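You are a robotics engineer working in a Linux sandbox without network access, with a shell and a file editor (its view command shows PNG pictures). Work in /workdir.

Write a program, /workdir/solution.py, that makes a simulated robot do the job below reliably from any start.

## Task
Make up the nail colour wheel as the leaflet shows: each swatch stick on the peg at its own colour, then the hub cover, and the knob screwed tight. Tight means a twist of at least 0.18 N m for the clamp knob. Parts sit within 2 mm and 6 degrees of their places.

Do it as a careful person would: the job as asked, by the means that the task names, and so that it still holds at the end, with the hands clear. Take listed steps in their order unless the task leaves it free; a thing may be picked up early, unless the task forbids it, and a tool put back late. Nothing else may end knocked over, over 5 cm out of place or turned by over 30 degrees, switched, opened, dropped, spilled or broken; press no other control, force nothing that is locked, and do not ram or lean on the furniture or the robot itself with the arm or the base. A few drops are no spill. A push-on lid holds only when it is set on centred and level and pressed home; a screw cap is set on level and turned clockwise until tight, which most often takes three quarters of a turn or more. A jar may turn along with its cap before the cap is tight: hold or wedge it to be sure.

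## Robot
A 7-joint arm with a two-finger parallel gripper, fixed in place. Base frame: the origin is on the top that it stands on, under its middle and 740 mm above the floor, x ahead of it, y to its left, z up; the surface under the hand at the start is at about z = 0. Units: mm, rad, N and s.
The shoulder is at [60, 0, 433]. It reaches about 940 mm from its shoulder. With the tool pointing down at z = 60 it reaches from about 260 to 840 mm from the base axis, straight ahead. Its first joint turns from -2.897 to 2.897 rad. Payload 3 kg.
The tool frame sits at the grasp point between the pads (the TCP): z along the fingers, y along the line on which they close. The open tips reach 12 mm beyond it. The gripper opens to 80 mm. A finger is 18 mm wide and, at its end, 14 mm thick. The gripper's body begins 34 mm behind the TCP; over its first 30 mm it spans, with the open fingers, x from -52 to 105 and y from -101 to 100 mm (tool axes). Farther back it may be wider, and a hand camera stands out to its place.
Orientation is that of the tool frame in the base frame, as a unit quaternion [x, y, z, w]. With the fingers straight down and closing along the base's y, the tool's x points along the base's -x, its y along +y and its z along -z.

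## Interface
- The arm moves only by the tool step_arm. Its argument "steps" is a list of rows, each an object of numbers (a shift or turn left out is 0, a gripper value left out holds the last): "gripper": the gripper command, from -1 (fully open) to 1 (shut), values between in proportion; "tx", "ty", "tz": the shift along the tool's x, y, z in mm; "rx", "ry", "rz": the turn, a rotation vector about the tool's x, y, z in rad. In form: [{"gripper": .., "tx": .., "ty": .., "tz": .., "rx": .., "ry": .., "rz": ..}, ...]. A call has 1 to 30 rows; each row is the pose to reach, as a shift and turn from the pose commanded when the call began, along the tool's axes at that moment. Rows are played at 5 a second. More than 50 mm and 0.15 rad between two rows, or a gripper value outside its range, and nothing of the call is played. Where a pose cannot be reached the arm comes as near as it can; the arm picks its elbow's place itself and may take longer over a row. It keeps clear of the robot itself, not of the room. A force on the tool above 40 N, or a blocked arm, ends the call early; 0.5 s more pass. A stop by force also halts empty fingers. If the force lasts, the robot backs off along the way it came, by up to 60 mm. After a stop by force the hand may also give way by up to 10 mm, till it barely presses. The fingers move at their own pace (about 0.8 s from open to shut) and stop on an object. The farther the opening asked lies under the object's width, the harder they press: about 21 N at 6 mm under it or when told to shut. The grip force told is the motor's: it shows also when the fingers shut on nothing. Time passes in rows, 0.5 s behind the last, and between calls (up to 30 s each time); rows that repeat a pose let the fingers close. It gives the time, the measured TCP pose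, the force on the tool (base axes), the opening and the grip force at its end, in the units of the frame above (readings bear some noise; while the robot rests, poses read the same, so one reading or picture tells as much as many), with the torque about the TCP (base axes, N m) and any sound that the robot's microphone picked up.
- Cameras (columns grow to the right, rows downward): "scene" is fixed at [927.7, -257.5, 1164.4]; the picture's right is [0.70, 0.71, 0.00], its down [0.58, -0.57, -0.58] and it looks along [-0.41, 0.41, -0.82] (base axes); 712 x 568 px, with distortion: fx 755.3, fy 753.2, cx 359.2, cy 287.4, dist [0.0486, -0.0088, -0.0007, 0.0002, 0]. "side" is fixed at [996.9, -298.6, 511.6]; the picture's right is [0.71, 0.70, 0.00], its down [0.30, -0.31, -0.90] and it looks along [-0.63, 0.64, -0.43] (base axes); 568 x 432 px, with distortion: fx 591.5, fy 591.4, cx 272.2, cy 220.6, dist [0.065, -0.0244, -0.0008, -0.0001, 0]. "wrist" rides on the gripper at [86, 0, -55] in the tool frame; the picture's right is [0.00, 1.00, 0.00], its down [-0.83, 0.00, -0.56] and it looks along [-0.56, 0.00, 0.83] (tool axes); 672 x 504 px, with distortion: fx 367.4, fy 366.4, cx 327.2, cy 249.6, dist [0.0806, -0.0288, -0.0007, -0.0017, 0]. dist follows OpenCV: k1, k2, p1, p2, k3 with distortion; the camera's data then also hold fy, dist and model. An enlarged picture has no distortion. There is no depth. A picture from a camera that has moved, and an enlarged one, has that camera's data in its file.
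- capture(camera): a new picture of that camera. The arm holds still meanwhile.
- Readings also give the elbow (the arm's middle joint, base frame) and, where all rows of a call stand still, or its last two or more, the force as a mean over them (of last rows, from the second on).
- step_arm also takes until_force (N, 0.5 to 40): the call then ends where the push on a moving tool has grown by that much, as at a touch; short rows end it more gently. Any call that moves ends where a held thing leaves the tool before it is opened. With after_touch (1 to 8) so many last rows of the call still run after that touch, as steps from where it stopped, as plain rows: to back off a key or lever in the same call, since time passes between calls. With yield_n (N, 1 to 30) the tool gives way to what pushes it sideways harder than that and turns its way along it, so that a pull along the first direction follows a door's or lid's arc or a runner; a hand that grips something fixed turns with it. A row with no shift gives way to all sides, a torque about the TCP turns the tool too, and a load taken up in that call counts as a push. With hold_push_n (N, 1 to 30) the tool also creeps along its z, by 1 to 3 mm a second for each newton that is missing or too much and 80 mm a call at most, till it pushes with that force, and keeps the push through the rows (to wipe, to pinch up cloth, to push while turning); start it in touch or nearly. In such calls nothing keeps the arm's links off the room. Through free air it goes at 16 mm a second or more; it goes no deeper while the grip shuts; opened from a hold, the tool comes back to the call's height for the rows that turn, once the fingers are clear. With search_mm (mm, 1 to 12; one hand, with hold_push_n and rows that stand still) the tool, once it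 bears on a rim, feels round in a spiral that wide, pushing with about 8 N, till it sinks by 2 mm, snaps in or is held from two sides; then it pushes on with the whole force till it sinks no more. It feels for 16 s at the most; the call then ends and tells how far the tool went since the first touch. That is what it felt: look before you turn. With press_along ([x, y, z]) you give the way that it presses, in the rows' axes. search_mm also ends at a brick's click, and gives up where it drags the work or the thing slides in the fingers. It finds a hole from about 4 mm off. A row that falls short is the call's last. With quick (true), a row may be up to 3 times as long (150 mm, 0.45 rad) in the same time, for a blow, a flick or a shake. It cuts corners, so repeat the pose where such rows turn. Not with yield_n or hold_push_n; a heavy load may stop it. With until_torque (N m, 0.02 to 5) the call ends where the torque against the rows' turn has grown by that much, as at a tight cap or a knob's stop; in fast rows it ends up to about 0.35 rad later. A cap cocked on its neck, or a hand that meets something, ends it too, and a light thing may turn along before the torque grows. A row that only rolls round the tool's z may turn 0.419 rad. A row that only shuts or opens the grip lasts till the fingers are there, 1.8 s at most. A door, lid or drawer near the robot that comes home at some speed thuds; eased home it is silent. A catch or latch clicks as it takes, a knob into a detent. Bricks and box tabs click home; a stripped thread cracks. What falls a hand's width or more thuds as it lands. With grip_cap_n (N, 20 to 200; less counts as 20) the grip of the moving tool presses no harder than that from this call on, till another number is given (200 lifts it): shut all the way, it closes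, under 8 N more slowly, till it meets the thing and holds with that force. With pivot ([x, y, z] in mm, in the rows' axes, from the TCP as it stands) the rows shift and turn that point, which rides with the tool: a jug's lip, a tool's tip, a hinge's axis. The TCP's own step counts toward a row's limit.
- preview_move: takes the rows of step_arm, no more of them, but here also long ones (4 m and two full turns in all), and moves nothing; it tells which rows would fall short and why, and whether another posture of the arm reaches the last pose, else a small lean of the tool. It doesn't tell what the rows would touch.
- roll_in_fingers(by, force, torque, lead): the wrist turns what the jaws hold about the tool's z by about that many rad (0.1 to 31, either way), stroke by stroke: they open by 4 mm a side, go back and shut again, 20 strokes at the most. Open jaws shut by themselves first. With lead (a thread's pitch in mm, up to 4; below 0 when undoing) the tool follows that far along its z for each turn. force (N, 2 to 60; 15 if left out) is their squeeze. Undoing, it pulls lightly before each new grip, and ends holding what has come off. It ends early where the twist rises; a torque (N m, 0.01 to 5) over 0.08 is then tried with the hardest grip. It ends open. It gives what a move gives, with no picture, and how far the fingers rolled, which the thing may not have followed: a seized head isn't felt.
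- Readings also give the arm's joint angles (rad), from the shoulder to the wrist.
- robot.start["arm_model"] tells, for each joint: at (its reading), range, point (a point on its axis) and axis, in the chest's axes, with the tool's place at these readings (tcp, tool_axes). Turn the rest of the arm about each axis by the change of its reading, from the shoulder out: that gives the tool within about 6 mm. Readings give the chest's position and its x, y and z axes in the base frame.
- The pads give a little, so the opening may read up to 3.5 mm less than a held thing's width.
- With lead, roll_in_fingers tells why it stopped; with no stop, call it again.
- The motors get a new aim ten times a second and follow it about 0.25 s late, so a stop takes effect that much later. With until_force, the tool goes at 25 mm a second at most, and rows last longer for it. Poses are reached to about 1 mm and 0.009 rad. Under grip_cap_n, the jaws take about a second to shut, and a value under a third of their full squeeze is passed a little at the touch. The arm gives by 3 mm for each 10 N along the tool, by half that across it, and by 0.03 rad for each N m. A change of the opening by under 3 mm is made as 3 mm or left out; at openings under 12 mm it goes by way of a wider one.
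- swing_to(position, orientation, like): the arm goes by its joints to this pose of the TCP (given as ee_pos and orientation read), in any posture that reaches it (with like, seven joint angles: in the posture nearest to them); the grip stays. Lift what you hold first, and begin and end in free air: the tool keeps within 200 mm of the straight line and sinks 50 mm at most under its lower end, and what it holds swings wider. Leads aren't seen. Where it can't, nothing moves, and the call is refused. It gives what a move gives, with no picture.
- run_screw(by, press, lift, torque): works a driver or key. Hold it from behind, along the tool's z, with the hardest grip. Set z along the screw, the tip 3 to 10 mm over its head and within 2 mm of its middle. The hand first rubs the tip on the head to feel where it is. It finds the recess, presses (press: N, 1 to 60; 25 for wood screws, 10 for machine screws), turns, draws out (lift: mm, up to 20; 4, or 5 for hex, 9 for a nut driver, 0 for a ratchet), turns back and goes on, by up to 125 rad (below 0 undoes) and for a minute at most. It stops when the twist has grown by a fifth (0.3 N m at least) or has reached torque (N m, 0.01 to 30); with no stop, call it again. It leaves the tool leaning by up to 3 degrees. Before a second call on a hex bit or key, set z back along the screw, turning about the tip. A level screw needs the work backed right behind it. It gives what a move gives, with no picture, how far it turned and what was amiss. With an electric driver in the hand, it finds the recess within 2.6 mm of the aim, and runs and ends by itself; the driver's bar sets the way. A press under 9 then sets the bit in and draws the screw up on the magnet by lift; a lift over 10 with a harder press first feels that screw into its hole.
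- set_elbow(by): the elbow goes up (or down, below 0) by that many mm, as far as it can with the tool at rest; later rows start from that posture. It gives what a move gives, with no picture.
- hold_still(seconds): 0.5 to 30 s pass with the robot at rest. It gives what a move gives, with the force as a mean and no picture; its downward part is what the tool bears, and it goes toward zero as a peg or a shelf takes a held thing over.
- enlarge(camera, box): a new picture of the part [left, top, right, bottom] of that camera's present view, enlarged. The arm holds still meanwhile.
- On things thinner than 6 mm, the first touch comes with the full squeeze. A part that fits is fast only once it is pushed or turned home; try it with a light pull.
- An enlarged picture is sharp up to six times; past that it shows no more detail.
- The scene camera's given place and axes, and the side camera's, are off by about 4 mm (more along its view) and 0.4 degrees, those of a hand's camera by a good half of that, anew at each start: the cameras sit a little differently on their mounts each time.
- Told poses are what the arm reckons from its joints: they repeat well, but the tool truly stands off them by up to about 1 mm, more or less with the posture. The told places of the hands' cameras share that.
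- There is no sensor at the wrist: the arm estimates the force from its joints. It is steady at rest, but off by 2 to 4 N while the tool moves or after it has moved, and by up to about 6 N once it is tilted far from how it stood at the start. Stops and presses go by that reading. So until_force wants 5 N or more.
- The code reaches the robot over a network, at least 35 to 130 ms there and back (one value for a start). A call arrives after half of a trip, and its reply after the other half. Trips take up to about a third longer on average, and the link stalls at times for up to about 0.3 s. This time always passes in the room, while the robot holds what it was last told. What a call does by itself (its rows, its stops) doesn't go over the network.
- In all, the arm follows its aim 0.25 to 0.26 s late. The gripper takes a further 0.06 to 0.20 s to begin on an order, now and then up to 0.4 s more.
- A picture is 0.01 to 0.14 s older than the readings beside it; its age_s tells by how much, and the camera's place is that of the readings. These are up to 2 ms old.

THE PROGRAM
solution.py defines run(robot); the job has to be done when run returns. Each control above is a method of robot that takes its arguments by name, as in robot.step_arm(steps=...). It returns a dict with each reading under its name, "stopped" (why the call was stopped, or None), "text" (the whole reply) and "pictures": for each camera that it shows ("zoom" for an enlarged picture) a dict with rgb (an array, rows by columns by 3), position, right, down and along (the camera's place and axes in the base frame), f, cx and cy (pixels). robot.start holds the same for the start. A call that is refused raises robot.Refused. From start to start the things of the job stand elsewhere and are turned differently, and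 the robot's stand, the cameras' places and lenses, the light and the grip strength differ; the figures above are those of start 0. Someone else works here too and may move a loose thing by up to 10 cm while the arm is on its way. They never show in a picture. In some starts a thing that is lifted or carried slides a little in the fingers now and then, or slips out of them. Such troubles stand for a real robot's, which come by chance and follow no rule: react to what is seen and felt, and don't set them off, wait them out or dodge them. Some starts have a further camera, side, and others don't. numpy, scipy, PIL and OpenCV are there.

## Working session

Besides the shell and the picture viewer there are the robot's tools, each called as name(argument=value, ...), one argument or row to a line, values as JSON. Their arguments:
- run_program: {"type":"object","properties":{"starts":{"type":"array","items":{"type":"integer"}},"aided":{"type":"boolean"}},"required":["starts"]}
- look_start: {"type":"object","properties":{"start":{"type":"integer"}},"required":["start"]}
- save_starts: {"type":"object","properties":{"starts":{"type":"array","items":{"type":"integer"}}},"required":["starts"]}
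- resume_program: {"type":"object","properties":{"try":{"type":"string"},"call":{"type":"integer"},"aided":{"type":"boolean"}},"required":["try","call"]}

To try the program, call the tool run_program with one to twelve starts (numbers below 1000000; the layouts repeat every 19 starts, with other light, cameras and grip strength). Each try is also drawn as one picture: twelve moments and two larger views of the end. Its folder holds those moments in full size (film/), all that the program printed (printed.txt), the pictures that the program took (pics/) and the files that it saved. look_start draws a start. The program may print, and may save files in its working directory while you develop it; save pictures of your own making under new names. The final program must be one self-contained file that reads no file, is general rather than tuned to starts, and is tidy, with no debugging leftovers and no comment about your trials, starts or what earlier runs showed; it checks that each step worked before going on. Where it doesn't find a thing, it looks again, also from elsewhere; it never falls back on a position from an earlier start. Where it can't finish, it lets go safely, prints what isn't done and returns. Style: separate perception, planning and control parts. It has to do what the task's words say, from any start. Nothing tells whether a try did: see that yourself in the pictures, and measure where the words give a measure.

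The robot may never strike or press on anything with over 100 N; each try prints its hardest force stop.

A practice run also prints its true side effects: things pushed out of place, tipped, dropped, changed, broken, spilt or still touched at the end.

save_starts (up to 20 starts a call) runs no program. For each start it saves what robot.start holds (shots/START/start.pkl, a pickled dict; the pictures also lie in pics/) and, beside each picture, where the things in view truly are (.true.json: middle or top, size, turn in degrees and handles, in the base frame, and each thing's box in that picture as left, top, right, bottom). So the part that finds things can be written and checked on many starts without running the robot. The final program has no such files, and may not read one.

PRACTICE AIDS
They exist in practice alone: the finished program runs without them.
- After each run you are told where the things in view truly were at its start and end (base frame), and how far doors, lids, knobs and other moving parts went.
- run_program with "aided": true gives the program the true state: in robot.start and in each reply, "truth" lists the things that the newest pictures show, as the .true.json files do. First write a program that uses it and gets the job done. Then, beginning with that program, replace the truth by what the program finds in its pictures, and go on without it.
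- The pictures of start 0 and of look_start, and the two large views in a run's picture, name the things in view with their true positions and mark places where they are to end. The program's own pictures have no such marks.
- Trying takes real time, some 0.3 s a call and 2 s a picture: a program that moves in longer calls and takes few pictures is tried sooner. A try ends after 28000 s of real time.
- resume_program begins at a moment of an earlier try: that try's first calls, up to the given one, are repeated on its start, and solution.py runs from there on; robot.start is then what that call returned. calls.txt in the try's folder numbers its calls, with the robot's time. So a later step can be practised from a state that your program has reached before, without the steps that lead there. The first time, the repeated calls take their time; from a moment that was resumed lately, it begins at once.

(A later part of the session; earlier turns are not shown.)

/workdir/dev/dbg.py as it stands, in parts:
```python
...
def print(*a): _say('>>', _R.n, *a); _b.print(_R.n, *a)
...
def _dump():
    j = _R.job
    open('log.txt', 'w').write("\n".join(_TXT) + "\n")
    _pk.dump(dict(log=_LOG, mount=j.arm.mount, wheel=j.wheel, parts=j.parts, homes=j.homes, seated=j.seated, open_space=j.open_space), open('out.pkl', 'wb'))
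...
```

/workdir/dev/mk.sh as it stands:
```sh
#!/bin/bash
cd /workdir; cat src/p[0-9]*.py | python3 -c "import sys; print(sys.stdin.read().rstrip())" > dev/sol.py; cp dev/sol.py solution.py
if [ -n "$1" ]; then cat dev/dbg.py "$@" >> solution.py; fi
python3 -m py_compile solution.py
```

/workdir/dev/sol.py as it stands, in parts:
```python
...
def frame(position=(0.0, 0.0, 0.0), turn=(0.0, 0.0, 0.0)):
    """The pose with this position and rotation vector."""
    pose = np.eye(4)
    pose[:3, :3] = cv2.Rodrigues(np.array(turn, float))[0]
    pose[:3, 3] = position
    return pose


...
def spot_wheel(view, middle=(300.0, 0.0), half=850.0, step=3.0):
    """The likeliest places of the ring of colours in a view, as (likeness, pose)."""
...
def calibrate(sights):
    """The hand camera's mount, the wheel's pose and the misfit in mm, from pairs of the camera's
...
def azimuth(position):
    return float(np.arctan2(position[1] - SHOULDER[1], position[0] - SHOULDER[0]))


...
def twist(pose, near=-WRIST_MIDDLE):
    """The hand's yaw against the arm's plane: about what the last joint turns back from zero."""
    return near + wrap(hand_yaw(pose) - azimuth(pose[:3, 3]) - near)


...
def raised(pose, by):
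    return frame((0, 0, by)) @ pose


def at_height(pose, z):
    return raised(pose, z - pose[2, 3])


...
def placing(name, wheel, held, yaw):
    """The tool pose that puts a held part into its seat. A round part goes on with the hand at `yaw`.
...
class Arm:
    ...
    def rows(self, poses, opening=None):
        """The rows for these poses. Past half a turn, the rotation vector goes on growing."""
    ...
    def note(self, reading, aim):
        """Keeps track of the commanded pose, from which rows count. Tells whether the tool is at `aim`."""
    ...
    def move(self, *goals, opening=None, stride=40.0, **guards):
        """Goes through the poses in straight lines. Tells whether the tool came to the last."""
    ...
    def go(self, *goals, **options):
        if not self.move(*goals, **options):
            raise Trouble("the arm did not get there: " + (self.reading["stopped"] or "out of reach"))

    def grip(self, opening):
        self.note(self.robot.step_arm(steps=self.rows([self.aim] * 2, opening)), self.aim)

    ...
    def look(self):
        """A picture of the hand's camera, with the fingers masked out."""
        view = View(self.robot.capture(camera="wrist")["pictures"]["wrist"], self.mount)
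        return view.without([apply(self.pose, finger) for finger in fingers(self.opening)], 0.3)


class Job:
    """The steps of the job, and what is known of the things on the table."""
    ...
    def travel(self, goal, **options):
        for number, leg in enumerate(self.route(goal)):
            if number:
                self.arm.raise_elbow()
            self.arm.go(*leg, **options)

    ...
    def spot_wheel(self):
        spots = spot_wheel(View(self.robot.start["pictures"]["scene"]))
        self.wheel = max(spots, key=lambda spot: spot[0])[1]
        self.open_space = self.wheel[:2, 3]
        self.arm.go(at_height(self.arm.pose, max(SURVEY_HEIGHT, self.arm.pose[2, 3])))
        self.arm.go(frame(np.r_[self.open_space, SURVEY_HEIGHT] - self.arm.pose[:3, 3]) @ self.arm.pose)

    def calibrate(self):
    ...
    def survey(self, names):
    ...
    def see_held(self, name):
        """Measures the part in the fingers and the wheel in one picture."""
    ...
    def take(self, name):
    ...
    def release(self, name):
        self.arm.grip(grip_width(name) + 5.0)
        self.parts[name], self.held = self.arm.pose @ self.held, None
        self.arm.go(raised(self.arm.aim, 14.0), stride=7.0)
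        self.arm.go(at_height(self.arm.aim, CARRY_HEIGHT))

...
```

```bash
cd /workdir && cat src/p1_see.py
```

```text
# ======================================================================================
# Perception
# ======================================================================================

class View:
    """A picture with its camera. `mount` corrects the camera's told pose."""

    def __init__(self, picture, mount=np.eye(4)):
        self.image = np.asarray(picture["rgb"], np.float32)
        axes = np.column_stack([picture["right"], picture["down"], picture["along"]])
        self.told = frame(picture["position"], Rotation.from_matrix(axes).as_rotvec())
        self.pose = self.told @ mount
        self.focal = np.array([picture["f"], picture.get("fy", picture["f"])], float)
        self.centre = np.array([picture["cx"], picture["cy"]], float)
        self.distortion = np.array(picture.get("dist", np.zeros(5)), float)
        self.clear = np.zeros(self.image.shape[:2], np.uint8)
        self.clear[3:-3, 3:-3] = 1

    @property
    def eye(self):
        return self.pose[:3, 3]

    def project(self, points):
        local = (np.asarray(points, float) - self.eye) @ self.pose[:3, :3]
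        depth = np.maximum(local[..., 2], 1.0)
        x, y = local[..., 0] / depth, local[..., 1] / depth
        k1, k2, p1, p2, k3 = self.distortion
        r2 = np.minimum(x * x + y * y, 2.5)
        gain = 1 + r2 * (k1 + r2 * (k2 + r2 * k3))
        bent = np.stack([x * gain + 2 * p1 * x * y + p2 * (r2 + 2 * x * x),
                         y * gain + 2 * p2 * x * y + p1 * (r2 + 2 * y * y)], -1)
        return np.clip(bent * self.focal + self.centre, -2e4, 2e4)

    def pixels_per_mm(self, points):
        return self.focal[0] / np.maximum((points - self.eye) @ self.pose[:3, 2], 1.0)

    def sample(self, pixels, layer=None):
        """The values of the picture, or of a layer of its size, at these pixels."""
        layer = self.image if layer is None else layer
        grid = np.atleast_2d(pixels[..., 0]), np.atleast_2d(pixels[..., 1])
        values = cv2.remap(layer, *(g.astype(np.float32) for g in grid), cv2.INTER_LINEAR)
        return values.reshape(pixels.shape[:-1] + layer.shape[2:])

    def shows(self, points):
        return self.sample(self.project(points), self.clear) > 0

    def colour(self, points):
        """The median colour of those of the points that are in sight, or None."""
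        seen = self.shows(points)
        return np.median(self.sample(self.project(points))[seen], axis=0) if seen.sum() > 2 else None

    def without(self, bodies, margin=1.0):
        """This view with what lies behind some convex solids masked out."""
        view = copy(self)
        view.clear = self.clear.copy()
        for points in bodies:
            outline = cv2.convexHull(np.round(self.project(points)).astype(np.int32))
            width = min(margin * self.pixels_per_mm(points.mean(0)), 20.0)
            cv2.fillConvexPoly(view.clear, outline, 0)
            cv2.polylines(view.clear, [outline], True, 0, int(2 * width) + 1)
        return view

    def from_above(self, middle, half, height, step):
        """The square round `middle` on a level plane: its points, colours and mask of sight."""
        line = np.arange(-half, half + step / 2, step)
        x, y = np.meshgrid(middle[0] + line, middle[1] + line)
        points = np.stack([x, y, np.full_like(x, height)], -1)
        pixels = self.project(points)
        blur = 0.4 * step * self.pixels_per_mm(points.mean((0, 1)))
        smooth = cv2.GaussianBlur(self.image, (0, 0), float(np.clip(blur, 0.3, 4.0)))
        return points, self.sample(pixels, smooth), self.sample(pixels, self.clear)


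@dataclass
class Edges:
    """Points on a thing's edges, in its own frame. `outward` points across the edge;
    `sign` is 1 where the inner side is the brighter one, -1 the darker one, 0 either."""
    point: np.ndarray
    tangent: np.ndarray
    outward: np.ndarray
    sign: np.ndarray
    feature: np.ndarray

    @staticmethod
    def of(feature, point, tangent, outward, sign, keep=True):
        point = np.asarray(point, float)
        count = len(point)
        edges = Edges(point, np.broadcast_to(tangent, point.shape), np.broadcast_to(outward, point.shape),
                      np.full(count, sign), np.full(count, feature, "U12"))
        return edges[np.broadcast_to(keep, count)]

    @staticmethod
    def join(pieces):
        return Edges(*map(np.concatenate, zip(*(vars(piece).values() for piece in pieces))))

    def __getitem__(self, keep):
        return Edges(*(column[keep] for column in vars(self).values()))


def circle_edges(feature, eye, radius, z, sign, count, facing=(-1.0, 1.0)):
    """A level circle, or the part whose outer side faces the eye within the given cosines."""
    outward = unit((np.arange(count) + 0.5) * 2 * np.pi / count)
    point = radius * outward + [0, 0, z]
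    sight = eye - point
    cosine = np.sum(sight * outward, 1) / np.linalg.norm(sight, axis=1)
    return Edges.of(feature, point, np.cross([0, 0, 1], outward), outward, sign,
                    (cosine >= facing[0]) & (cosine <= facing[1]))


def wheel_edges(eye):
    pieces = [circle_edges("hub", eye, HUB_RADIUS - BEVEL / 2, SEAT_Z - BEVEL, 1, 120, (-1, -0.03)),
              circle_edges("rim", eye, RIM_INNER, SEAT_Z - BEVEL, -1, 120, (0.05, 1)),
              circle_edges("rim", eye, RIM_OUTER - BEVEL / 2, SEAT_Z - BEVEL, 0, 120, (-1, -0.3))]
    for index, side in product(range(len(COLOURS)), (-1, 1)):
        along = unit((index + 0.5) * SECTOR + side * DIVIDER_HALF_ANGLE)
        point = np.arange(43.0, 71.0, 3.0)[:, None] * along + [0, 0, FLOOR_Z]
        passing = point + (eye - point) * (SEAT_Z - FLOOR_Z) / (eye[2] - FLOOR_Z)
        radius = np.hypot(passing[:, 0], passing[:, 1])
        pieces.append(Edges.of("divider", point, along, side * np.cross([0, 0, 1], along), 1,
                               (radius > HUB_RADIUS + 2) & (radius < RIM_INNER - 2)))
    return Edges.join(pieces)


def nail_edges(eye):
    """The outline of the nail's front, which is half of an ellipsoid."""
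    pole = (eye - NAIL_MIDDLE) / NAIL_AXES
    size = np.linalg.norm(pole)
    first = np.cross([1.0, 0.0, 0.0], pole)
    first /= np.linalg.norm(first)
    second = np.cross(pole / size, first)
    angle = np.linspace(0, 2 * np.pi, 40, endpoint=False)[:, None]
    ring = pole / size ** 2 + np.sqrt(1 - size ** -2) * (np.cos(angle) * first + np.sin(angle) * second)
    tangent = (np.cos(angle) * second - np.sin(angle) * first) * NAIL_AXES
    outward = ring / NAIL_AXES
    return Edges.of("nail", NAIL_MIDDLE + ring * NAIL_AXES, tangent / np.linalg.norm(tangent, axis=1)[:, None],
                    outward / np.linalg.norm(outward, axis=1)[:, None], 0, ring[:, 0] > -0.2)


def stick_edges(eye):
    across = np.linspace(-3.0, 3.0, 5)
    end_z = BEVEL - BAR_THICKNESS if eye[0] < BAR_END else 0.0
    pieces = [circle_edges("hole", eye, HOLE_RADIUS, 0.0, -1, 14), nail_edges(eye),
              Edges.of("end", [(BAR_END, y, end_z) for y in across], (0, 1, 0), (-1, 0, 0), 1),
              Edges.of("root", [(NAIL_ROOT, y, 0.0) for y in across], (0, 1, 0), (1, 0, 0), 0)]
    for side in (-1, 1):
        z = BEVEL - BAR_THICKNESS if side * eye[1] > BAR_HALF_WIDTH else 0.0
        points = [(x, side * BAR_HALF_WIDTH, z) for x in np.arange(-3.0, 46.0, 3.0)]
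        pieces.append(Edges.of("side", points, (1, 0, 0), (0, side, 0), 1))
    return Edges.join(pieces)


def unsigned(outline):
    """The outline of a thing that may be brighter or darker than what is behind it."""
    return lambda eye: replace(edges := outline(eye), sign=0 * edges.sign)


def cover_edges(eye):
    disc_z = -BOSS_HEIGHT - BEVEL
    return Edges.join([circle_edges("disc", eye, COVER_RADIUS - BEVEL, disc_z, 0, 60, (-1, -0.03)),
                       circle_edges("disc", eye, COVER_RADIUS - BEVEL, disc_z, 1, 60, (0.1, 1)),
                       circle_edges("boss", eye, BOSS_RADIUS - BEVEL, -BEVEL, 1, 36, (0.1, 1)),
                       circle_edges("bore", eye, BORE_RADIUS, 0.0, -1, 20)])


def knob_edges(eye):
    return Edges.join([circle_edges("top", eye, KNOB_RADIUS, 0.0, -1, 48, (-1, 0.0)),
                       circle_edges("skirt", eye, KNOB_RADIUS, -KNOB_GRIP_HEIGHT, 0, 36, (0.15, 1))])


@dataclass
class Matches:
    """Where a view shows the edges of a thing."""
    view: View
    edges: Edges
    pixel: np.ndarray
    normal: np.ndarray
    scale: np.ndarray
    strength: np.ndarray

    @property
    def found(self):
        return self.strength > 0.018

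    def errors(self, pose):
        """How far, in mm, the thing's edges at this pose lie from the ones seen. The nail's
        outline counts for less, since its sheen blurs it."""
        offset = self.view.project(apply(pose, self.edges.point)) - self.pixel
        return np.sum(offset * self.normal, 1) / self.scale * np.where(self.edges.feature == "nail", 0.6, 1.0)


def edges_in_view(view, outline, pose):
    """A thing's edges that are in sight, with their pixels and outward normals in the picture."""
    edges = outline(apply(inverse(pose), view.eye))
    edges = edges[view.shows(apply(pose, edges.point))] if len(edges.point) else edges
    pixel = view.project(apply(pose, edges.point))
    along = view.project(apply(pose, edges.point + 0.2 * edges.tangent)) - pixel
    across = view.project(apply(pose, edges.point + 0.2 * edges.outward)) - pixel
    normal = along[:, ::-1] * [-1, 1] / (np.linalg.norm(along, axis=1)[:, None] + 1e-9)
    return edges, pixel, normal * np.where(np.sum(normal * across, 1) < 0, -1, 1)[:, None]


def edge_strength(slope, sign):
    """The strength of an edge from the outward slopes of the three colours."""
    rise = slope @ np.array([0.25, 0.3, 0.45], np.float32)
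    return np.linalg.norm(slope, axis=-1) * (sign * rise <= 0)


def match_edges(view, outline, pose, reach):
    """Looks for each edge up to `reach` mm to either side of where the pose puts it."""
    edges, pixel, normal = edges_in_view(view, outline, pose)
    scale = view.pixels_per_mm(apply(pose, edges.point))
    if len(pixel) == 0:
        return Matches(view, edges, pixel, normal, scale, np.zeros(0))
    span = max(reach * float(np.median(scale)), 2.0)
    steps = np.arange(-np.ceil(span) - 2, np.ceil(span) + 2.1, 0.5)
    line = pixel[:, None] + steps[:, None] * normal[:, None]
    along = normal[:, None, ::-1] * [-1, 1]
    profile = np.mean([view.sample(line + shift * along) for shift in (-1.5, -0.5, 0.5, 1.5)], axis=0)
    slope = 2 * gaussian_filter1d(profile, 1.6, axis=1, order=1) / (profile.mean(1, keepdims=True) + 25)
    strength = edge_strength(slope, edges.sign[:, None])
    before, at, after = strength[:, :-2], strength[:, 1:-1], strength[:, 2:]
    peak = (at >= before) & (at > after) & (np.abs(steps[1:-1]) <= span)
    rating = peak * at * np.exp(-(steps[1:-1] / span) ** 2)
    best = np.arange(len(pixel)), rating.argmax(1)
    curve = np.minimum(before[best] - 2 * at[best] + after[best], -1e-6)
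    offset = steps[1:-1][best[1]] + np.clip(0.25 * (before[best] - after[best]) / curve, -0.25, 0.25)
    return Matches(view, edges, pixel + offset[:, None] * normal, normal, scale, peak[best] * at[best])


@dataclass
class Fit:
    """A fitted pose. Of its edges, the share `in_sight` could be looked for; of those, the pictures
    bear out the share `quality` in all, and `support` by feature. `evidence` grows with the number
    and the contrast of the edges borne out."""
    pose: np.ndarray
    quality: float = 0.0
    in_sight: float = 0.0
    evidence: float = 0.0
    support: dict = field(default_factory=dict)

    @property
    def rating(self):
        return self.quality * min(1.0, self.in_sight / 0.8)

    def bears_out(self, **least):
        return all(self.support.get(feature, 0.0) >= share for feature, share in least.items())


def judge(views, outline, pose):
    """How well some views bear a pose out."""
    features, strength, total = [], [], 0
    for view in views:
        matches = match_edges(view, outline, pose, 1.2)
        good = matches.found & (np.abs(matches.errors(pose)) < np.maximum(0.45, 0.9 / matches.scale))
        features.append(matches.edges.feature)
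        strength.append(good * matches.strength)
        total += len(outline(apply(inverse(pose), view.eye)).point)
    features, strength = np.concatenate(features), np.concatenate(strength)
    if len(features) < 8:
        return Fit(pose)
    names, counts = np.unique(features, return_counts=True)
    shares = [float(np.mean(strength[features == name] > 0)) for name in names]
    clarity = [np.mean((strength / (strength + 0.08))[features == name]) for name in names]
    return Fit(pose, float(np.average(shares, weights=counts ** 0.5)), len(features) / total,
               float(clarity @ counts ** 0.5), dict(zip(map(str, names), shares)))


def fit_pose(views, outline, guess, spread, reaches=(2.5, 1.5, 0.8)):
    """Refines a pose. `spread` tells how far it may be off along and about the thing's axes."""
    spread = np.array(spread, float)
    free = np.flatnonzero(spread)

    def moved(values):
        change = np.zeros(6)
        change[free] = values * spread[free]
        return guess @ frame(change[:3], change[3:])

    def errors(values):
        pose = moved(values)
        return np.concatenate([matches.errors(pose) for matches in matched])

    values = np.zeros(len(free))
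    for reach in reaches:
        matched = [match_edges(view, outline, moved(values), reach) for view in views]
        found = np.concatenate([matches.found for matches in matched])
        if found.sum() < 8:
            return Fit(guess)
        noise = np.maximum(0.2 * reach, 0.3 / np.concatenate([matches.scale for matches in matched]))
        for _ in range(5):
            error = errors(values)
            slopes = np.column_stack([errors(values + 1e-3 * step) - error for step in np.eye(len(free))]) / 1e-3
            weight = found / (noise ** 2 + error ** 2) / 3
            values = values - np.linalg.solve(slopes.T @ (weight[:, None] * slopes) + np.eye(len(free)),
                                              slopes.T @ (weight * error) + values)
    return judge(views, outline, moved(values))


def best_nearby(view, outline, guess, changes, blur):
    """Of the poses `guess @ change`, the one whose edges meet the most edges in the picture."""
    edges, _, normal = edges_in_view(view, outline, guess)
    if len(normal) < 8:
        return guess
    sigma = max(blur * view.pixels_per_mm(guess[:3, 3]), 1.0)
    smooth = cv2.GaussianBlur(np.log(view.image + 25), (0, 0), sigma)
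    poses = guess @ np.array(changes)
    pixels = view.project(edges.point @ poses[:, :3, :3].transpose(0, 2, 1) + poses[:, None, :3, 3])
    slope = view.sample(pixels + sigma * normal, smooth) - view.sample(pixels - sigma * normal, smooth)
    strength = edge_strength(slope, edges.sign) * (view.sample(pixels, view.clear) > 0)
    weight = np.array([np.sum(edges.feature == name) for name in edges.feature]) ** -0.5
    return poses[np.argmax((strength / (strength + 0.25)) @ weight)]


def edge_maps(view, middle, half, height, step, directions):
    """On a level plane: its points, and how clear an edge is for each outward direction and sign."""
    points, colours, clear = view.from_above(middle, half, height, step)
    inside = cv2.erode(clear, np.ones((5, 5), np.uint8))
    colours = np.log(colours + 25)
    slope_x, slope_y = (cv2.Sobel(colours, cv2.CV_32F, *order) / 8 for order in ((1, 0), (0, 1)))
    total = np.sqrt(np.sum(slope_x ** 2 + slope_y ** 2, -1)) + 1e-6
    maps = {}
    for index in range(directions):
        x, y, _ = unit(index * 2 * np.pi / directions).astype(np.float32)
        aligned = (edge_strength(x * slope_x + y * slope_y, 1) / total) ** 6 * total / (total + 0.04)
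        maps[index, 1] = cv2.dilate(aligned * inside, np.ones((3, 3), np.uint8))
    for index in range(directions):
        maps[index, -1] = maps[(index + directions // 2) % directions, 1]
        maps[index, 0] = np.maximum(maps[index, 1], maps[index, -1])
    return points, maps


def search_outline(view, shape, height, middle, half, count, step=1.25, directions=24):
    """Level poses, best first, at which a view shows a shape within a square of a level plane."""
    pad, tile = int(80 / step), int(shape.tile / step)
    points, maps = edge_maps(view, middle, half + pad * step, height, step, directions)
    best, best_yaw = np.zeros(points.shape[:2], np.float32), np.zeros(points.shape[:2])
    last = len(points) - pad
    for top, left, yaw in product(range(pad, last, tile), range(pad, last, tile), shape.yaws):
        bottom, right = min(top + tile, last), min(left + tile, last)
        centre = points[(top + bottom) // 2, (left + right) // 2]
        pose = level(centre, yaw) @ frame(-np.array(shape.middle))
        edges = shape.outline(apply(inverse(pose), view.eye))
        rays = apply(pose, edges.point) - view.eye
        on_plane = view.eye + rays * (height - view.eye[2]) / rays[:, 2:]
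        shifts = np.clip(np.round((on_plane - centre)[:, :2] / step), -pad, pad).astype(int)
        angles = np.arctan2(edges.outward[:, 1], edges.outward[:, 0]) + yaw
        indices = np.round(angles * directions / (2 * np.pi)).astype(int) % directions
        score = sum(maps[index, sign][top + y:bottom + y, left + x:right + x]
                    for (x, y), index, sign in zip(shifts, indices, edges.sign)) / len(shifts)
        best_yaw[top:bottom, left:right][score > best[top:bottom, left:right]] = yaw
        best[top:bottom, left:right] = np.maximum(best[top:bottom, left:right], score)
    return [level(points[spot], best_yaw[spot]) @ frame(-np.array(shape.middle))
            for spot in peaks(best, 0.3, int(11 / step), count)]


def peaks(score, least, spacing, count):
    """The places (row, column) of a map's highest separate peaks."""
    score, places = score.copy(), []
    while len(places) < count and score.max() > least:
        row, column = np.unravel_index(score.argmax(), score.shape)
        places.append((row, column))
        cv2.circle(score, (int(column), int(row)), spacing, 0.0, -1)
    return places


def tint(colours):
    """Brightness and two colour contrasts, on a scale on which the light only adds a constant."""
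    red, green, blue = np.moveaxis(np.log(np.asarray(colours, np.float32) + 0.12), -1, 0)
    return np.stack([0.25 * (red + green + blue), red - green, 0.5 * (red + green) - blue], -1)


def spot_wheel(view, middle=(300.0, 0.0), half=850.0, step=3.0):
    """The likeliest places of the ring of colours in a view, as (likeness, pose)."""
    points, colours, clear = view.from_above(middle, half, FLOOR_Z + 3, step)
    tints = tint(colours / max(np.percentile(view.image, 90), 1.0))
    line = np.arange(-round(RIM_INNER / step), round(RIM_INNER / step) + 1) * step
    x, y = np.meshgrid(line, line)
    ring = ((np.hypot(x, y) > HUB_RADIUS + 3) & (np.hypot(x, y) < RIM_INNER - 3)).astype(np.float32)
    mean_of = ring / ring.sum()
    variance = np.sum(cv2.filter2D(tints ** 2, -1, mean_of) - cv2.filter2D(tints, -1, mean_of) ** 2, -1)
    seen = cv2.filter2D(clear.astype(np.float32), -1, mean_of) > 0.6
    best, best_yaw = np.zeros(seen.shape, np.float32), np.zeros(seen.shape)
    for yaw in np.arange(0, 2 * np.pi, SECTOR / 3):
        sector = np.round((yaw - np.arctan2(y, x)) / SECTOR).astype(int) % len(COLOURS)
        pattern = tint(list(COLOURS.values()))[sector]
        pattern = pattern - np.sum(pattern * mean_of[..., None], (0, 1))
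        pattern /= np.sqrt(np.sum(pattern ** 2 * mean_of[..., None]))
        score = sum(cv2.filter2D(tints[..., k], -1, pattern[..., k] * mean_of) for k in range(3))
        score *= seen / np.sqrt(np.maximum(variance, 0) + 0.03)
        best_yaw[score > best] = yaw
        best = np.maximum(best, score)
    return [(float(best[spot]), level(points[spot] * [1, 1, 0], best_yaw[spot]))
            for spot in peaks(best, 0.35, int(60 / step), 3)]



def nearby(shift, turn=0.0, steps=4):
    """Level changes of pose on a grid of shifts and turns up to the given sizes."""
    shifts = np.linspace(-shift, shift, 2 * steps + 1)
    turns = np.linspace(-turn, turn, 5) if turn else [0.0]
    return [level((x, y, 0.0), yaw) for x, y, yaw in product(shifts, shifts, turns)]


def past_parts(view, wheel, seated):
    """The view without the wheel's post and the parts that are on the wheel."""
    return view.without([post_solid(wheel), *(solid for name in seated for solid in solids(name, seat(wheel, name)))])


def fit_wheel_afar(view, guess, seated):
    """The wheel's fit in a view that shows all of it, from a rough guess."""
    spots = spot_wheel(view, guess[:2, 3], 150.0, 2.0)
    if not spots:
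        return Fit(guess)
    guess = best_nearby(past_parts(view, spots[0][1], seated), wheel_edges, spots[0][1], nearby(5.0, 0.1), 1.0)
    return fit_pose([past_parts(view, guess, seated)], wheel_edges, guess,
                    (4, 4, 3, 0.008, 0.008, 0.05), (3.0, 2.0, 1.2, 0.8))


def calibrate(sights):
    """The hand camera's mount, the wheel's pose and the misfit in mm, from pairs of the camera's
    told pose and the wheel's pose seen from it. The wheel stands level on the table."""
    start = level(sights[-1][1][:3, 3] * [1, 1, 0], heading(sights[-1][1]))
    spread = np.array([3, 3, 3, 0.005, 0.005, 0.005, 50, 50, 0.1])
    noise = np.array([0.25, 0.25, 0.25, 0.002, 0.002, 0.001])

    def poses(values):
        change = values * spread
        return frame(change[:3], change[3:6]), start @ level((*change[6:8], 0.0), change[8])

    def misfits(values):
        mount, wheel = poses(values)
        return np.array([difference(wheel, told @ mount @ inverse(told) @ seen) for told, seen in sights])

    best = least_squares(lambda values: np.r_[values, np.ravel(misfits(values) / noise)], np.zeros(9)).x
    return *poses(best), max(np.abs(misfits(best)[:, :3]).max(), np.abs(best[:6]).max() / 5)


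@dataclass(frozen=True)
class Shape:
    """What is needed to find one kind of loose part."""
    outline: callable
    thickness: float
    supports: tuple = (BOARD_TOP, 0.0)
    yaws: tuple = (0.0,)
    middle: tuple = (0.0, 0.0, 0.0)
    tile: float = 40.0
    least: float = 0.74
    play: tuple = (1.5, 0.5, 1.0, 0.01, 0.02, 0.0)


STICK = Shape(stick_edges, BAR_THICKNESS, supports=(RAIL_TOP, BOARD_TOP, 0.0), yaws=tuple(np.arange(72) * np.pi / 36),
              middle=(38.0, 0.0, 0.0), tile=300.0, play=(1.5, 0.5, 1.0, 0.03, 0.03, 0.01))
COVER = Shape(cover_edges, COVER_HEIGHT, least=0.7)
KNOB = Shape(knob_edges, KNOB_HEIGHT, least=0.8)
SHAPES = {**dict.fromkeys(COLOURS, STICK), "cover": COVER, "knob": KNOB}


def find_parts(view, shape, middle, half, count):
    """Fits of the parts of one shape that a view shows within a square, best first."""
    spread = (3.0, 3.0, 1.0, 0.0, 0.0, 0.08 if len(shape.yaws) > 1 else 0.0)
    fits = [fit_pose([view], shape.outline, guess, spread, (2.5, 1.5)) for support in shape.supports
            for guess in search_outline(view, shape, support + shape.thickness, middle, half, count)]
    found = {}
    for fit in sorted(fits, key=lambda fit: -fit.rating):
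        place = apply(fit.pose, shape.middle)
        pixel = view.project(place)
        if fit.rating >= shape.least and all(apart(pixel, other) > 12 * view.pixels_per_mm(place) for other in found):
            found[tuple(pixel)] = fit
    return list(found.values())


def colour_mismatch(view, pose):
    """How unlike each of the colours a stick's nail is, allowing for shade and gloss."""
    nail = view.colour(apply(pose, [(x, y, 2.0) for x in np.arange(55.0, 70.0, 2.0) for y in (-3.5, -1.2, 1.2, 3.5)]))
    bar = view.colour(apply(pose, [(x, y, 0.0) for x in np.arange(36.0, 49.0, 2.0) for y in (-2.0, 0.0, 2.0)]))
    if nail is None or bar is None:
        return {}
    paint = (np.array(list(COLOURS.values())) * [1.0, 1.04, 1.12]) ** 2.2
    mismatch = [np.linalg.norm((np.exp(shade) * (paint + gloss)) ** (1 / 2.2) - nail / (bar + 1), axis=1)
                + 0.06 * shade ** 2
                for shade, gloss in product(np.linspace(-1.8, 1.2, 21), (0.01, 0.025, 0.05, 0.08, 0.12))]
    return dict(zip(COLOURS, np.min(mismatch, axis=0)))


def may_be(view, pose, name):
    """Whether a stick's nail may have this colour."""
    mismatch = colour_mismatch(view, pose)
    return bool(mismatch) and mismatch[name] < min(mismatch.values()) + 0.1


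def sight_parts(view, shapes, middle, half):
    """What a view shows within a square, as (doubt, name, pose) for each name that a part may have."""
    sightings = []
    for shape in shapes:
        for fit in find_parts(view, shape, middle, half, 14 if shape is STICK else 3):
            names = (colour_mismatch(view, fit.pose) if shape is STICK
                     else {name: 0.0 for name in SHAPES if SHAPES[name] is shape})
            sightings += [(mismatch + 0.5 * (1 - fit.rating), name, fit.pose) for name, mismatch in names.items()]
    return sightings


def same_part(a, b):
    """Whether two sightings are of one part, though they may differ about its height."""
    return apart(a[:3, 3], b[:3, 3]) < 32 and abs(apply(inverse(a), b[:3, 3])[1]) < 14


def name_parts(sightings, last_known):
    """Gives each name to one part at most, the clearest cases first."""
    def doubt(sighting):
        value, name, pose = sighting
        return value - 0.12 * (name in last_known and same_part(last_known[name], pose))

    named = {}
    for sighting in sorted(sightings, key=doubt):
        _, name, pose = sighting
        if doubt(sighting) < 0.3 and name not in named and not any(same_part(pose, other) for other in named.values()):
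            named[name] = pose
    return named


def colours_agree(view, wheel):
    """Whether the colours in sight fit this turn of the wheel better than any other."""
    white, seen = max(np.percentile(view.image, 90), 1.0), {}
    for index in range(len(COLOURS)):
        colour = view.colour(apply(wheel, [radius * unit(side - index * SECTOR) + [0, 0, FLOOR_Z] for radius, side
                                           in product(np.arange(50.0, 68.0, 3.0), (-0.18, -0.15, 0.15, 0.18))]))
        if colour is not None:
            seen[index] = tint(colour / white)
    if len(seen) < 3:
        return False
    paints = tint(list(COLOURS.values()))
    unlike = [np.var(np.array(list(seen.values())) - np.roll(paints, turn, axis=0)[list(seen)], axis=0).sum()
              for turn in range(len(COLOURS))]
    return np.argmin(unlike) == 0


def track_wheel(view, guess, seated):
    """The wheel's pose near a guess, or None."""
    for shift in (0.0, 5.0, 14.0):
        pose = best_nearby(past_parts(view, guess, seated), wheel_edges, guess,
                           nearby(shift, shift / 150, 6 if shift else 0), shift / 7)
        fit = fit_pose([past_parts(view, pose, seated)], wheel_edges, pose,
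                       (2.0, 2.0, 0.5, 0.002, 0.002, 0.02), (2.0, 1.2, 0.7))
        if fit.bears_out(divider=0.6, rim=0.45) and colours_agree(past_parts(view, fit.pose, seated), fit.pose):
            return level(fit.pose[:3, 3], heading(fit.pose))
    return None


def identify(view, name, last_known):
    """The pose of a part in a close view of where it was last seen, or None."""
    shape = SHAPES[name]
    named = name_parts(sight_parts(view, [shape], apply(last_known[name], shape.middle), 60.0), last_known)
    if name not in named:
        return None
    return fit_pose([view], shape.outline, named[name], (1.0, 1.0, 0.5, 0.0, 0.0, 0.02), (1.2, 0.7)).pose


def identify_askew(views, name, near, half):
    """The fit of a part that may lie tilted and at any height, from views that differ, or None."""
    shape = replace(SHAPES[name], outline=unsigned(SHAPES[name].outline))
    spread = (3.0, 3.0, 8.0, 0.1, 0.2, 0.08 if name in COLOURS else 0.0)
    fits = []
    for view, support in product(views, np.arange(0.0, 45.0, 7.0)):
        for guess in search_outline(view, shape, support + shape.thickness, near, half, 8):
            fit = fit_pose([view], shape.outline, guess, spread, (3.0, 2.0, 1.2))
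            if fit.quality > 0.6 and (name not in COLOURS or may_be(view, fit.pose, name)):
                fits.append(fit_pose(views, shape.outline, fit.pose, spread, (4.0, 2.5, 1.5, 0.8)))
    return max((fit for fit in fits if fit.rating > 0.7), key=lambda fit: fit.evidence, default=None)


def fit_held(view, shape, hand, held):
    """The fit of a part in the fingers, where it may have slid down or tipped."""
    outline = unsigned(shape.outline)
    slides = [frame((0, 0, z)) for z in np.arange(-9.0, 4.0, 0.5)]
    guesses = [best_nearby(view, outline, hand @ tipped(held, tip), slides, 0.5) for tip in np.linspace(-0.5, 0.5, 29)]
    stayed, *slipped = (fit_pose([view], outline, guess, shape.play, (1.5, 1.0, 0.6)) for guess in [hand @ held, *guesses])
    best = max(slipped, key=lambda fit: fit.evidence)
    return stayed if stayed.evidence > 0.93 * best.evidence else best


def seated_stick_edges(eye):
    edges = stick_edges(eye)
    return edges[np.isin(edges.feature, ("nail", "root", "side"))]


def fit_seated(views, name, wheel):
    """How well some views bear out that a part is in its seat."""
    outline = unsigned(seated_stick_edges if name in COLOURS else SHAPES[name].outline)
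    return fit_pose(views, outline, seat(wheel, name), (0.4, 0.4, 0.3, 0.0, 0.0, 0.01), (1.2, 0.7))
```

```bash
cd /workdir && cat dev/util.py dev/ed.py dev/resume.py dev/x_rest.py; ls runs; cat runs/016_start13/printed.txt | cut -c1-330
```

```text
import pickle, numpy as np, cv2
def sheet(ims, cols, path, names=None, scale=1.0):
    out=[]
    h=max(i.shape[0] for i in ims); w=max(i.shape[1] for i in ims)
    for k,i in enumerate(ims):
        c=np.zeros((h,w,3),np.uint8); c[:i.shape[0],:i.shape[1]]=i[:,:,::-1]
        if scale!=1: c=cv2.resize(c,None,fx=scale,fy=scale,interpolation=cv2.INTER_AREA)
        if names: cv2.putText(c,str(names[k]),(5,20),0,0.6,(0,255,255),2)
        out.append(c)
    while len(out)%cols: out.append(out[0]*0)
    cv2.imwrite(path,np.vstack([np.hstack(out[i:i+cols]) for i in range(0,len(out),cols)]))
import json, glob, os
def load(run, n):
    f=glob.glob(f'/workdir/runs/{run}*/pics/{n:03d}_*.png')[0]
    p=json.load(open(f[:-4]+'.json')); p['rgb']=cv2.imread(f)[:,:,::-1].copy(); return p
def draw(view, outline, pose, im=None, clear=None, k=1):
    import sol
    im=view.image.astype(np.uint8).copy() if im is None else im
    m=sol.match_edges(view,outline,pose,1.1,clear); e=m.errors(view,pose)
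    for p,f,r in zip(view.project(sol.apply(pose,m.edges.point)),m.found,e):
        cv2.circle(im,tuple(int(round(x)) for x in p),k,(0,255,0) if f and abs(r)<0.45 else (255,0,0),-1)
    return im
def overlay(v,items,box,k=3,gain=1.0,extra=None):
    """items: (outline,pose,clear)"""
    import sol
    x0,y0,x1,y1=box
    im=cv2.resize(np.clip(v.image[y0:y1,x0:x1]*gain,0,255).astype(np.uint8),None,fx=k,fy=k,interpolation=cv2.INTER_CUBIC)
    P=lambda q: tuple(int(round(x)) for x in (q-[x0,y0]+0.5)*k-0.5)
    for outline,p,clear in items:
        m=sol.match_edges(v if clear is None else clear,outline,p,1.2); e=m.errors(p)
        for q,f,r,s in zip(v.project(sol.apply(p,m.edges.point)),m.found,e,m.scale):
            cv2.circle(im,P(q),2 if k>1 else 1,(0,255,0) if f and abs(r)<max(0.45,0.9/s) else (255,0,0),-1)
    if extra is not None:
        for q in v.project(extra): cv2.circle(im,P(q),1,(0,128,255),-1)
    return im
def entry(o,n):
    import sol
    l=[l for l in o['log'] if l['n']==n][0]; r=l['reading']
    H=sol.frame(r['ee_pos'],sol.Rotation.from_quat(r['orientation']).as_rotvec())
    v=sol.View(l['pic'],o['mount']); v=v.without([sol.apply(H,f) for f in sol.fingers(r['width'])],0.3)
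    return v,H,l
np.set_printoptions(suppress=True,linewidth=200)
def p6(P,ref=np.eye(4)):
    import sol
    d=sol.difference(ref,P); return f"{d[:3].round(2)} {np.degrees(d[3:]).round(2)}"
class Ed:
    def __init__(s,p): s.p='/workdir/src/'+p; s.s=open(s.p).read()
    def __enter__(s): return s
    def __exit__(s,t,*a):
        if t is None: open(s.p,'w').write(s.s)
    def rep(s,a,b):
        assert a in s.s, a
        s.s=s.s.replace(a,b)
    def between(s,a,b,new):
        i=s.s.index(a); j=s.s.index(b,i+1) if b else len(s.s)
        s.s=s.s[:i]+new+s.s[j:]
    def add(s,t): s.s=s.s.rstrip()+'\n\n\n'+t.strip('\n')+'\n\n\n'
"""usage: resume.py RUN N body.py : builds solution.py that restores the job's state as of picture N"""
import sys, pickle, glob, base64, subprocess
run, n, body = sys.argv[1], int(sys.argv[2]), sys.argv[3]
o = pickle.load(open(glob.glob(f'/workdir/runs/{run}*/out.pkl')[0], 'rb'))
l = [l for l in o['log'] if l['n'] >= n]
l = l[0] if l else dict(o, held=None)
st = dict(wheel=l['wheel'], held=l['held'], seated=l['seated'], parts=l['parts'], homes=o['homes'], open_space=o['open_space'], mount=o['mount'])
src = f'''
def _restore(robot):
    import base64
    st = _pk.loads(base64.b64decode({base64.b64encode(pickle.dumps(st))!r}))
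    job = Job(robot); job.arm.mount = st.pop('mount'); vars(job).update(st); _R.n = {n}
    if 'joint angles' not in job.arm.reading or 'ee_pos' not in job.arm.reading: raise SystemExit('no reading')
    return job
'''
open('/workdir/dev/_r.py', 'w').write(src)
subprocess.run(['/workdir/dev/mk.sh', 'dev/_r.py', body])

def run(robot):
    job = _restore(robot)
    try:
        for name in [*COLOURS, 'cover']:
            if name not in job.seated: job.assemble(name)
        print('done')
    finally:
        _dump()
002_start1
003_start13
004_start13
005_start13
006_start13
007_start0
007_start1
007_start18
007_start5
007_start6
007_start9
008_start13
009_start13
010_start13
011_start13
012_start13
012_start6
012_start9
013_start6
014_start6
015_start6
016_start13
54 cover down 82.4 [453.6, 335.3, 43.8] tw -0.0 F [0.1, 0.5, -0.1] T [0.15, 0.03, 0.13] 27.5 20.0 stopped in row 12: the force on the tool changed by as much as was asked; the commanded po 
75 goal [453.4956986  333.99681011  67.02353825]
76 knob down 114.3 [453.1, 333.4, 75.2] tw 3.2 F [-2.2, -3.3, -0.4] T [0.15, 0.03, -0.1] 31.1 19.9 stopped in row 10: the force on the tool changed by as much as was asked; the commanded po 
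77    truth [([453.0, 333.0, 30.0], 177.0, 0), ([453.0, 334.0, 34.0], 161.0, 0), ([454.0, 334.0, 68.0], 24.0, 1)]
78 turn 116.2 [453.6, 332.5, 72.5] tw 1.95 F [-4.9, -6.0, 2.5] T [-0.32, 0.14, 0.02] 31.1 19.9  
79 turn 117.7 [453.1, 333.5, 70.9] tw 0.7 F [-3.9, -4.3, 2.4] T [0.1, -0.02, 0.07] 31.1 20.1  
80 turn 119.3 [453.3, 333.4, 69.9] tw -0.55 F [-4.1, -2.8, 5.5] T [-0.38, -0.04, 0.09] 31.1 20.1  
81 turn 120.9 [453.4, 333.3, 69.4] tw -1.79 F [-6.9, -6.9, 6.3] T [-0.11, 0.06, 0.13] 31.3 19.7  
82    truth [([453.0, 333.0, 30.0], 177.0, 0), ([453.0, 334.0, 34.0], 161.0, 0), ([453.0, 333.0, 63.0], 100.0, 0)]
83 roll 171.5 [455.4, 333.1, 67.6] tw -1.25 F [-0.5, 1.2, -0.3] T [-0.02, -0.16, -0.08] 48.2 0.1  
83  {'mean force': [-0.18, 1.34, -0.76], 'fingers rolled': 12.008, 'strokes': 5}
84    truth [([456.0, 333.0, 30.0], 175.0, 0), ([456.0, 333.0, 34.0], 158.0, 0), ([456.0, 333.0, 61.0], 135.0, 0)]
85 roll 221.2 [457.5, 330.9, 64.2] tw -0.69 F [-1.9, 0.1, -0.4] T [-0.01, -0.19, -0.08] 48.2 0.1  
85  {'mean force': [-2.67, 0.82, -0.24], 'fingers rolled': 12.008, 'strokes': 5}
86    truth [([458.0, 331.0, 30.0], 173.0, 0), ([457.0, 332.0, 34.0], 157.0, 0), ([458.0, 331.0, 58.0], 168.0, 0)]
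87 roll 271.5 [458.5, 330.1, 62.1] tw -0.14 F [-1.8, -0.7, 1.9] T [-0.08, -0.09, 0.01] 47.9 0.1  
87  {'mean force': [-1.37, -0.22, 1.0], 'fingers rolled': 12.008, 'strokes': 6}
88    truth [([458.0, 330.0, 30.0], 172.0, 0), ([458.0, 331.0, 34.0], 156.0, 0), ([458.0, 330.0, 56.0], -162.0, 0)]
```

View /workdir/runs/015_start6/film.png

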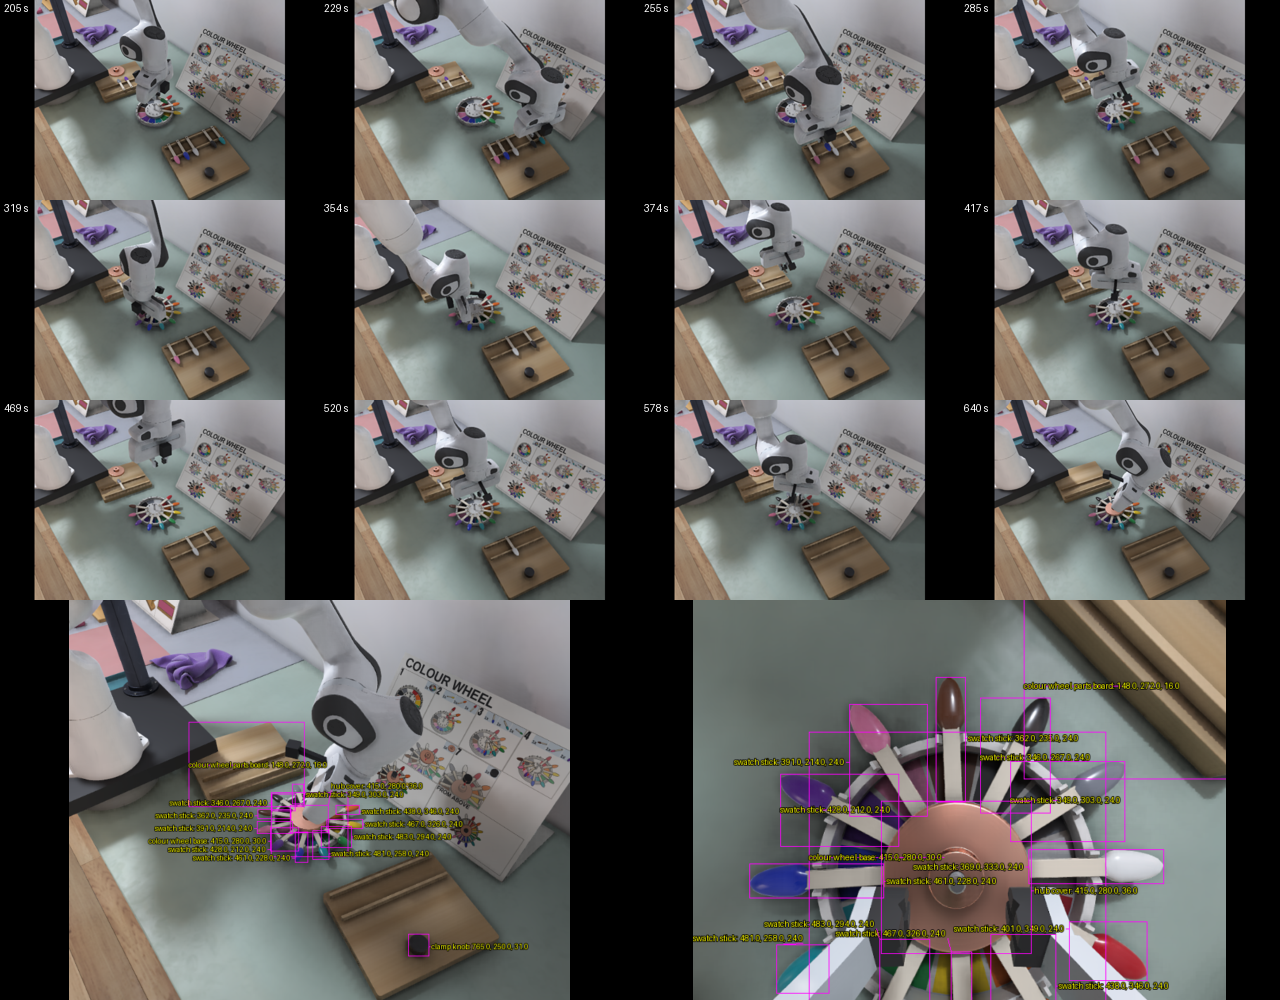

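```bash
cd /workdir && cat > dev/x_knob.py <<'EOF'

def run(robot):
    job = Job(robot); arm = job.arm; R = job.robot
    def st(tag):
        r = arm.reading
        print(tag, r['time_s'], r['ee_pos'], 'tw', round(twist(arm.pose, -r['joint angles'][6]), 2), 'F', r['force'], 'T', r['ft_torque'][2], r['width'], (r['stopped'] or '')[8:70], r.get('sound', ''))
    def tr():
        arm.look(); print('   truth', [(t['centre'], t['yaw']) for t in R.truth if 'knob' in t['name'] or 'base' in t['name']])
    def turn(by, rate, **g):
        n = int(np.ceil(abs(by) / rate)); rows = [dict(rz=by * (k + 1) / n) for k in range(n)]
        return arm.note(R.step_arm(steps=rows + rows[-1:], **g), arm.aim @ frame(turn=(0, 0, by)))
    try:
        job.spot_wheel(); job.calibrate(); job.survey(['cover', 'knob'])
        job.take('cover')
        yaw = azimuth(job.wheel[:3, 3])
        job.travel(at_height(placing('cover', job.wheel, job.held, yaw), 120)); job.see_held('cover')
        goal = placing('cover', job.wheel, job.held, yaw)
        arm.go(raised(goal, 38.0)); arm.move(raised(goal, -4), stride=4.0, until_force=6); st('cover down'); job.release('cover')
        job.seated.append('cover')
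        job.take('knob')
        yaw += 3.0
        job.travel(at_height(placing('knob', job.wheel, job.held, yaw), 120)); job.see_held('knob')
        job.travel(raised(placing('knob', job.wheel, job.held, yaw), 24)); job.see_held('knob')
        goal = placing('knob', job.wheel, job.held, yaw)
        print('goal', goal[:3, 3])
        arm.move(raised(goal, -4), stride=2.0, until_force=6); st('knob down'); tr()
        for i in range(11):
            turn(4.5, 0.2, hold_push_n=5, until_torque=0.3); st('turn')
            if arm.reading['stopped']: break
            arm.grip(44.0); turn(-4.5, 0.4); tr()
            arm.grip(0.0); st('shut')
        tr()
        arm.grip(44.0); st('open'); turn(2.5 - twist(arm.pose, -arm.reading['joint angles'][6]) and twist(arm.pose, -arm.reading['joint angles'][6]) - 2.5, 0.4); tr(); arm.grip(0.0); st('shut')
        turn(-0.5, 0.05, hold_push_n=20); st('undo'); tr()
        for i in range(30):
            turn(0.05, 0.05, hold_push_n=20); st('step')
            if i % 5 == 4: tr()
    finally:
        _dump()
EOF
dev/mk.sh dev/x_knob.py
```

```text
(no output)
```

run_program(
  starts=[13],
  aided=true,
)

```text
start 13: the program ran to its end; ended at 152 s after 121 calls; force stops 0; side effects: wheel knob is still touched; picture: runs/017_start13/film.png
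truly, at the start (base frame, mm): colour wheel base middle [453.0, 334.0, 30.0], turned 177.0 degrees; swatch stick middle [206.0, 241.0, 34.0], turned 174.0 degrees; swatch stick middle [630.0, 305.0, 34.0], turned 1.0 degrees; swatch stick middle [217.0, 355.0, 34.0], turned 174.0 degrees; swatch stick middle [203.0, 204.0, 34.0], turned 174.0 degrees; swatch stick middle [629.0, 381.0, 34.0], turned 1.0 degrees; swatch stick middle [631.0, 229.0, 34.0], turned 1.0 degrees; swatch stick middle [214.0, 317.0, 34.0], turned 174.0 degrees; swatch stick middle [632.0, 191.0, 34.0], turned 1.0 degrees; swatch stick middle [221.0, 393.0, 34.0], turned 174.0 degrees; swatch stick middle [629.0, 343.0, 34.0], turned 1.0 degrees; swatch stick middle [210.0, 279.0, 34.0], turned 174.0 degrees; swatch stick middle [630.0, 267.0, 34.0], turned 1.0 degrees; hub cover middle [97.0, 309.0, 31.0], turned 174.0 degrees; clamp knob middle [746.0, 268.0, 31.0], turned -179.0 degrees; colour wheel leaflet middle [402.0, 564.0, 133.0], turned 0.0 degrees
truly, at the end (base frame, mm): colour wheel base middle [453.0, 335.0, 30.0], turned 177.0 degrees; swatch stick middle [206.0, 241.0, 34.0], turned 174.0 degrees; swatch stick middle [630.0, 305.0, 34.0], turned 1.0 degrees; swatch stick middle [217.0, 355.0, 34.0], turned 174.0 degrees; swatch stick middle [203.0, 204.0, 34.0], turned 174.0 degrees; swatch stick middle [629.0, 381.0, 34.0], turned 1.0 degrees; swatch stick middle [631.0, 229.0, 34.0], turned 1.0 degrees; swatch stick middle [214.0, 317.0, 34.0], turned 174.0 degrees; swatch stick middle [632.0, 191.0, 34.0], turned 1.0 degrees; swatch stick middle [221.0, 393.0, 34.0], turned 174.0 degrees; swatch stick middle [629.0, 343.0, 34.0], turned 1.0 degrees; swatch stick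 middle [210.0, 279.0, 34.0], turned 174.0 degrees; swatch stick middle [630.0, 267.0, 34.0], turned 1.0 degrees; hub cover middle [453.0, 335.0, 34.0], turned 162.0 degrees; clamp knob middle [453.0, 335.0, 64.0], turned -112.0 degrees; colour wheel leaflet middle [402.0, 564.0, 133.0], turned 0.0 degrees
.7  
90 step 127.2 [458.6, 335.7, 69.1] tw 2.76 F [1.4, 0.3, 19.8] T 0.03 31.7  
91    truth [([453.0, 334.0, 30.0], 177.0), ([453.0, 334.0, 64.0], -40.0)]
92 step 128.4 [458.6, 335.4, 69.1] tw 2.71 F [3.8, -1.7, 20.9] T -0.06 31.7  
93 step 129.3 [458.7, 335.0, 68.9] tw 2.66 F [3.2, -3.3, 19.6] T -0.02 31.7  
94 step 130.3 [458.7, 334.8, 68.9] tw 2.61 F [1.6, -2.9, 20.4] T 0.03 31.7  
95 step 131.3 [458.7, 334.5, 68.8] tw 2.56 F [0.1, -3.9, 18.6] T -0.02 31.9  
96 step 132.3 [458.7, 334.3, 68.6] tw 2.51 F [0.0, -5.1, 19.6] T 0.01 31.9  
97    truth [([453.0, 334.0, 30.0], 177.0), ([453.0, 334.0, 64.0], -55.0)]
98 step 133.3 [458.7, 334.0, 68.6] tw 2.46 F [3.6, -6.4, 19.1] T 0.02 31.9  
99 step 134.3 [458.6, 333.8, 68.5] tw 2.41 F [2.5, -6.1, 20.4] T 0.07 31.9  
100 step 135.3 [458.9, 333.3, 68.3] tw 2.36 F [3.6, -4.5, 17.9] T 0.12 31.9  
101 step 136.2 [458.8, 333.1, 68.2] tw 2.31 F [2.6, -6.7, 18.3] T 0.2 31.9  
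102 step 137.2 [458.8, 332.8, 68.0] tw 2.27 F [1.5, -7.1, 22.2] T 0.22 31.9  
103    truth [([453.0, 334.0, 30.0], 177.0), ([453.0, 334.0, 64.0], -69.0)]
104 step 138.3 [458.5, 332.6, 68.0] tw 2.21 F [2.6, -5.8, 20.0] T 0.2 32.0  
105 step 139.2 [458.4, 332.3, 68.0] tw 2.17 F [2.7, -6.2, 20.6] T 0.18 32.0  
106 step 140.2 [458.3, 332.1, 67.9] tw 2.11 F [1.6, -6.9, 20.5] T 0.18 32.0  
107 step 141.2 [458.2, 332.0, 67.9] tw 2.06 F [-0.2, -7.6, 18.1] T 0.15 32.0  
108 step 142.1 [458.0, 331.8, 67.8] tw 2.01 F [-0.3, -9.6, 18.0] T 0.13 32.0  
109    truth [([453.0, 334.0, 30.0], 177.0), ([453.0, 334.0, 64.0], -84.0)]
110 step 143.3 [457.9, 331.6, 67.8] tw 1.96 F [-1.6, -10.0, 20.5] T 0.12 32.0  
111 step 144.3 [457.7, 331.5, 67.7] tw 1.91 F [0.4, -12.5, 17.0] T 0.13 32.0  
112 step 145.3 [457.8, 331.2, 67.5] tw 1.87 F [-1.2, -13.3, 18.8] T 0.2 32.0  
113 step 146.2 [457.6, 331.0, 67.4] tw 1.81 F [-1.7, -13.5, 19.6] T 0.13 32.0  
114 step 147.2 [457.4, 330.9, 67.4] tw 1.76 F [-2.8, -12.4, 18.5] T 0.1 32.0  
115    truth [([453.0, 334.0, 30.0], 177.0), ([453.0, 334.0, 64.0], -98.0)]
116 step 148.3 [457.0, 330.6, 67.3] tw 1.72 F [-2.2, -12.2, 18.0] T 0.07 32.0  
117 step 149.2 [456.9, 330.5, 67.2] tw 1.66 F [-7.1, -12.3, 17.6] T 0.14 32.0  
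118 step 150.2 [456.7, 330.4, 67.1] tw 1.61 F [-5.0, -11.7, 16.5] T 0.06 32.0  
119 step 151.2 [456.5, 330.3, 67.1] tw 1.57 F [-5.6, -13.8, 19.4] T -0.03 32.0  
120 step 152.2 [456.3, 330.3, 67.1] tw 1.52 F [-6.3, -13.4, 19.1] T 0.13 32.0  
121    truth [([453.0, 335.0, 30.0], 177.0), ([453.0, 335.0, 64.0], -112.0)]
```

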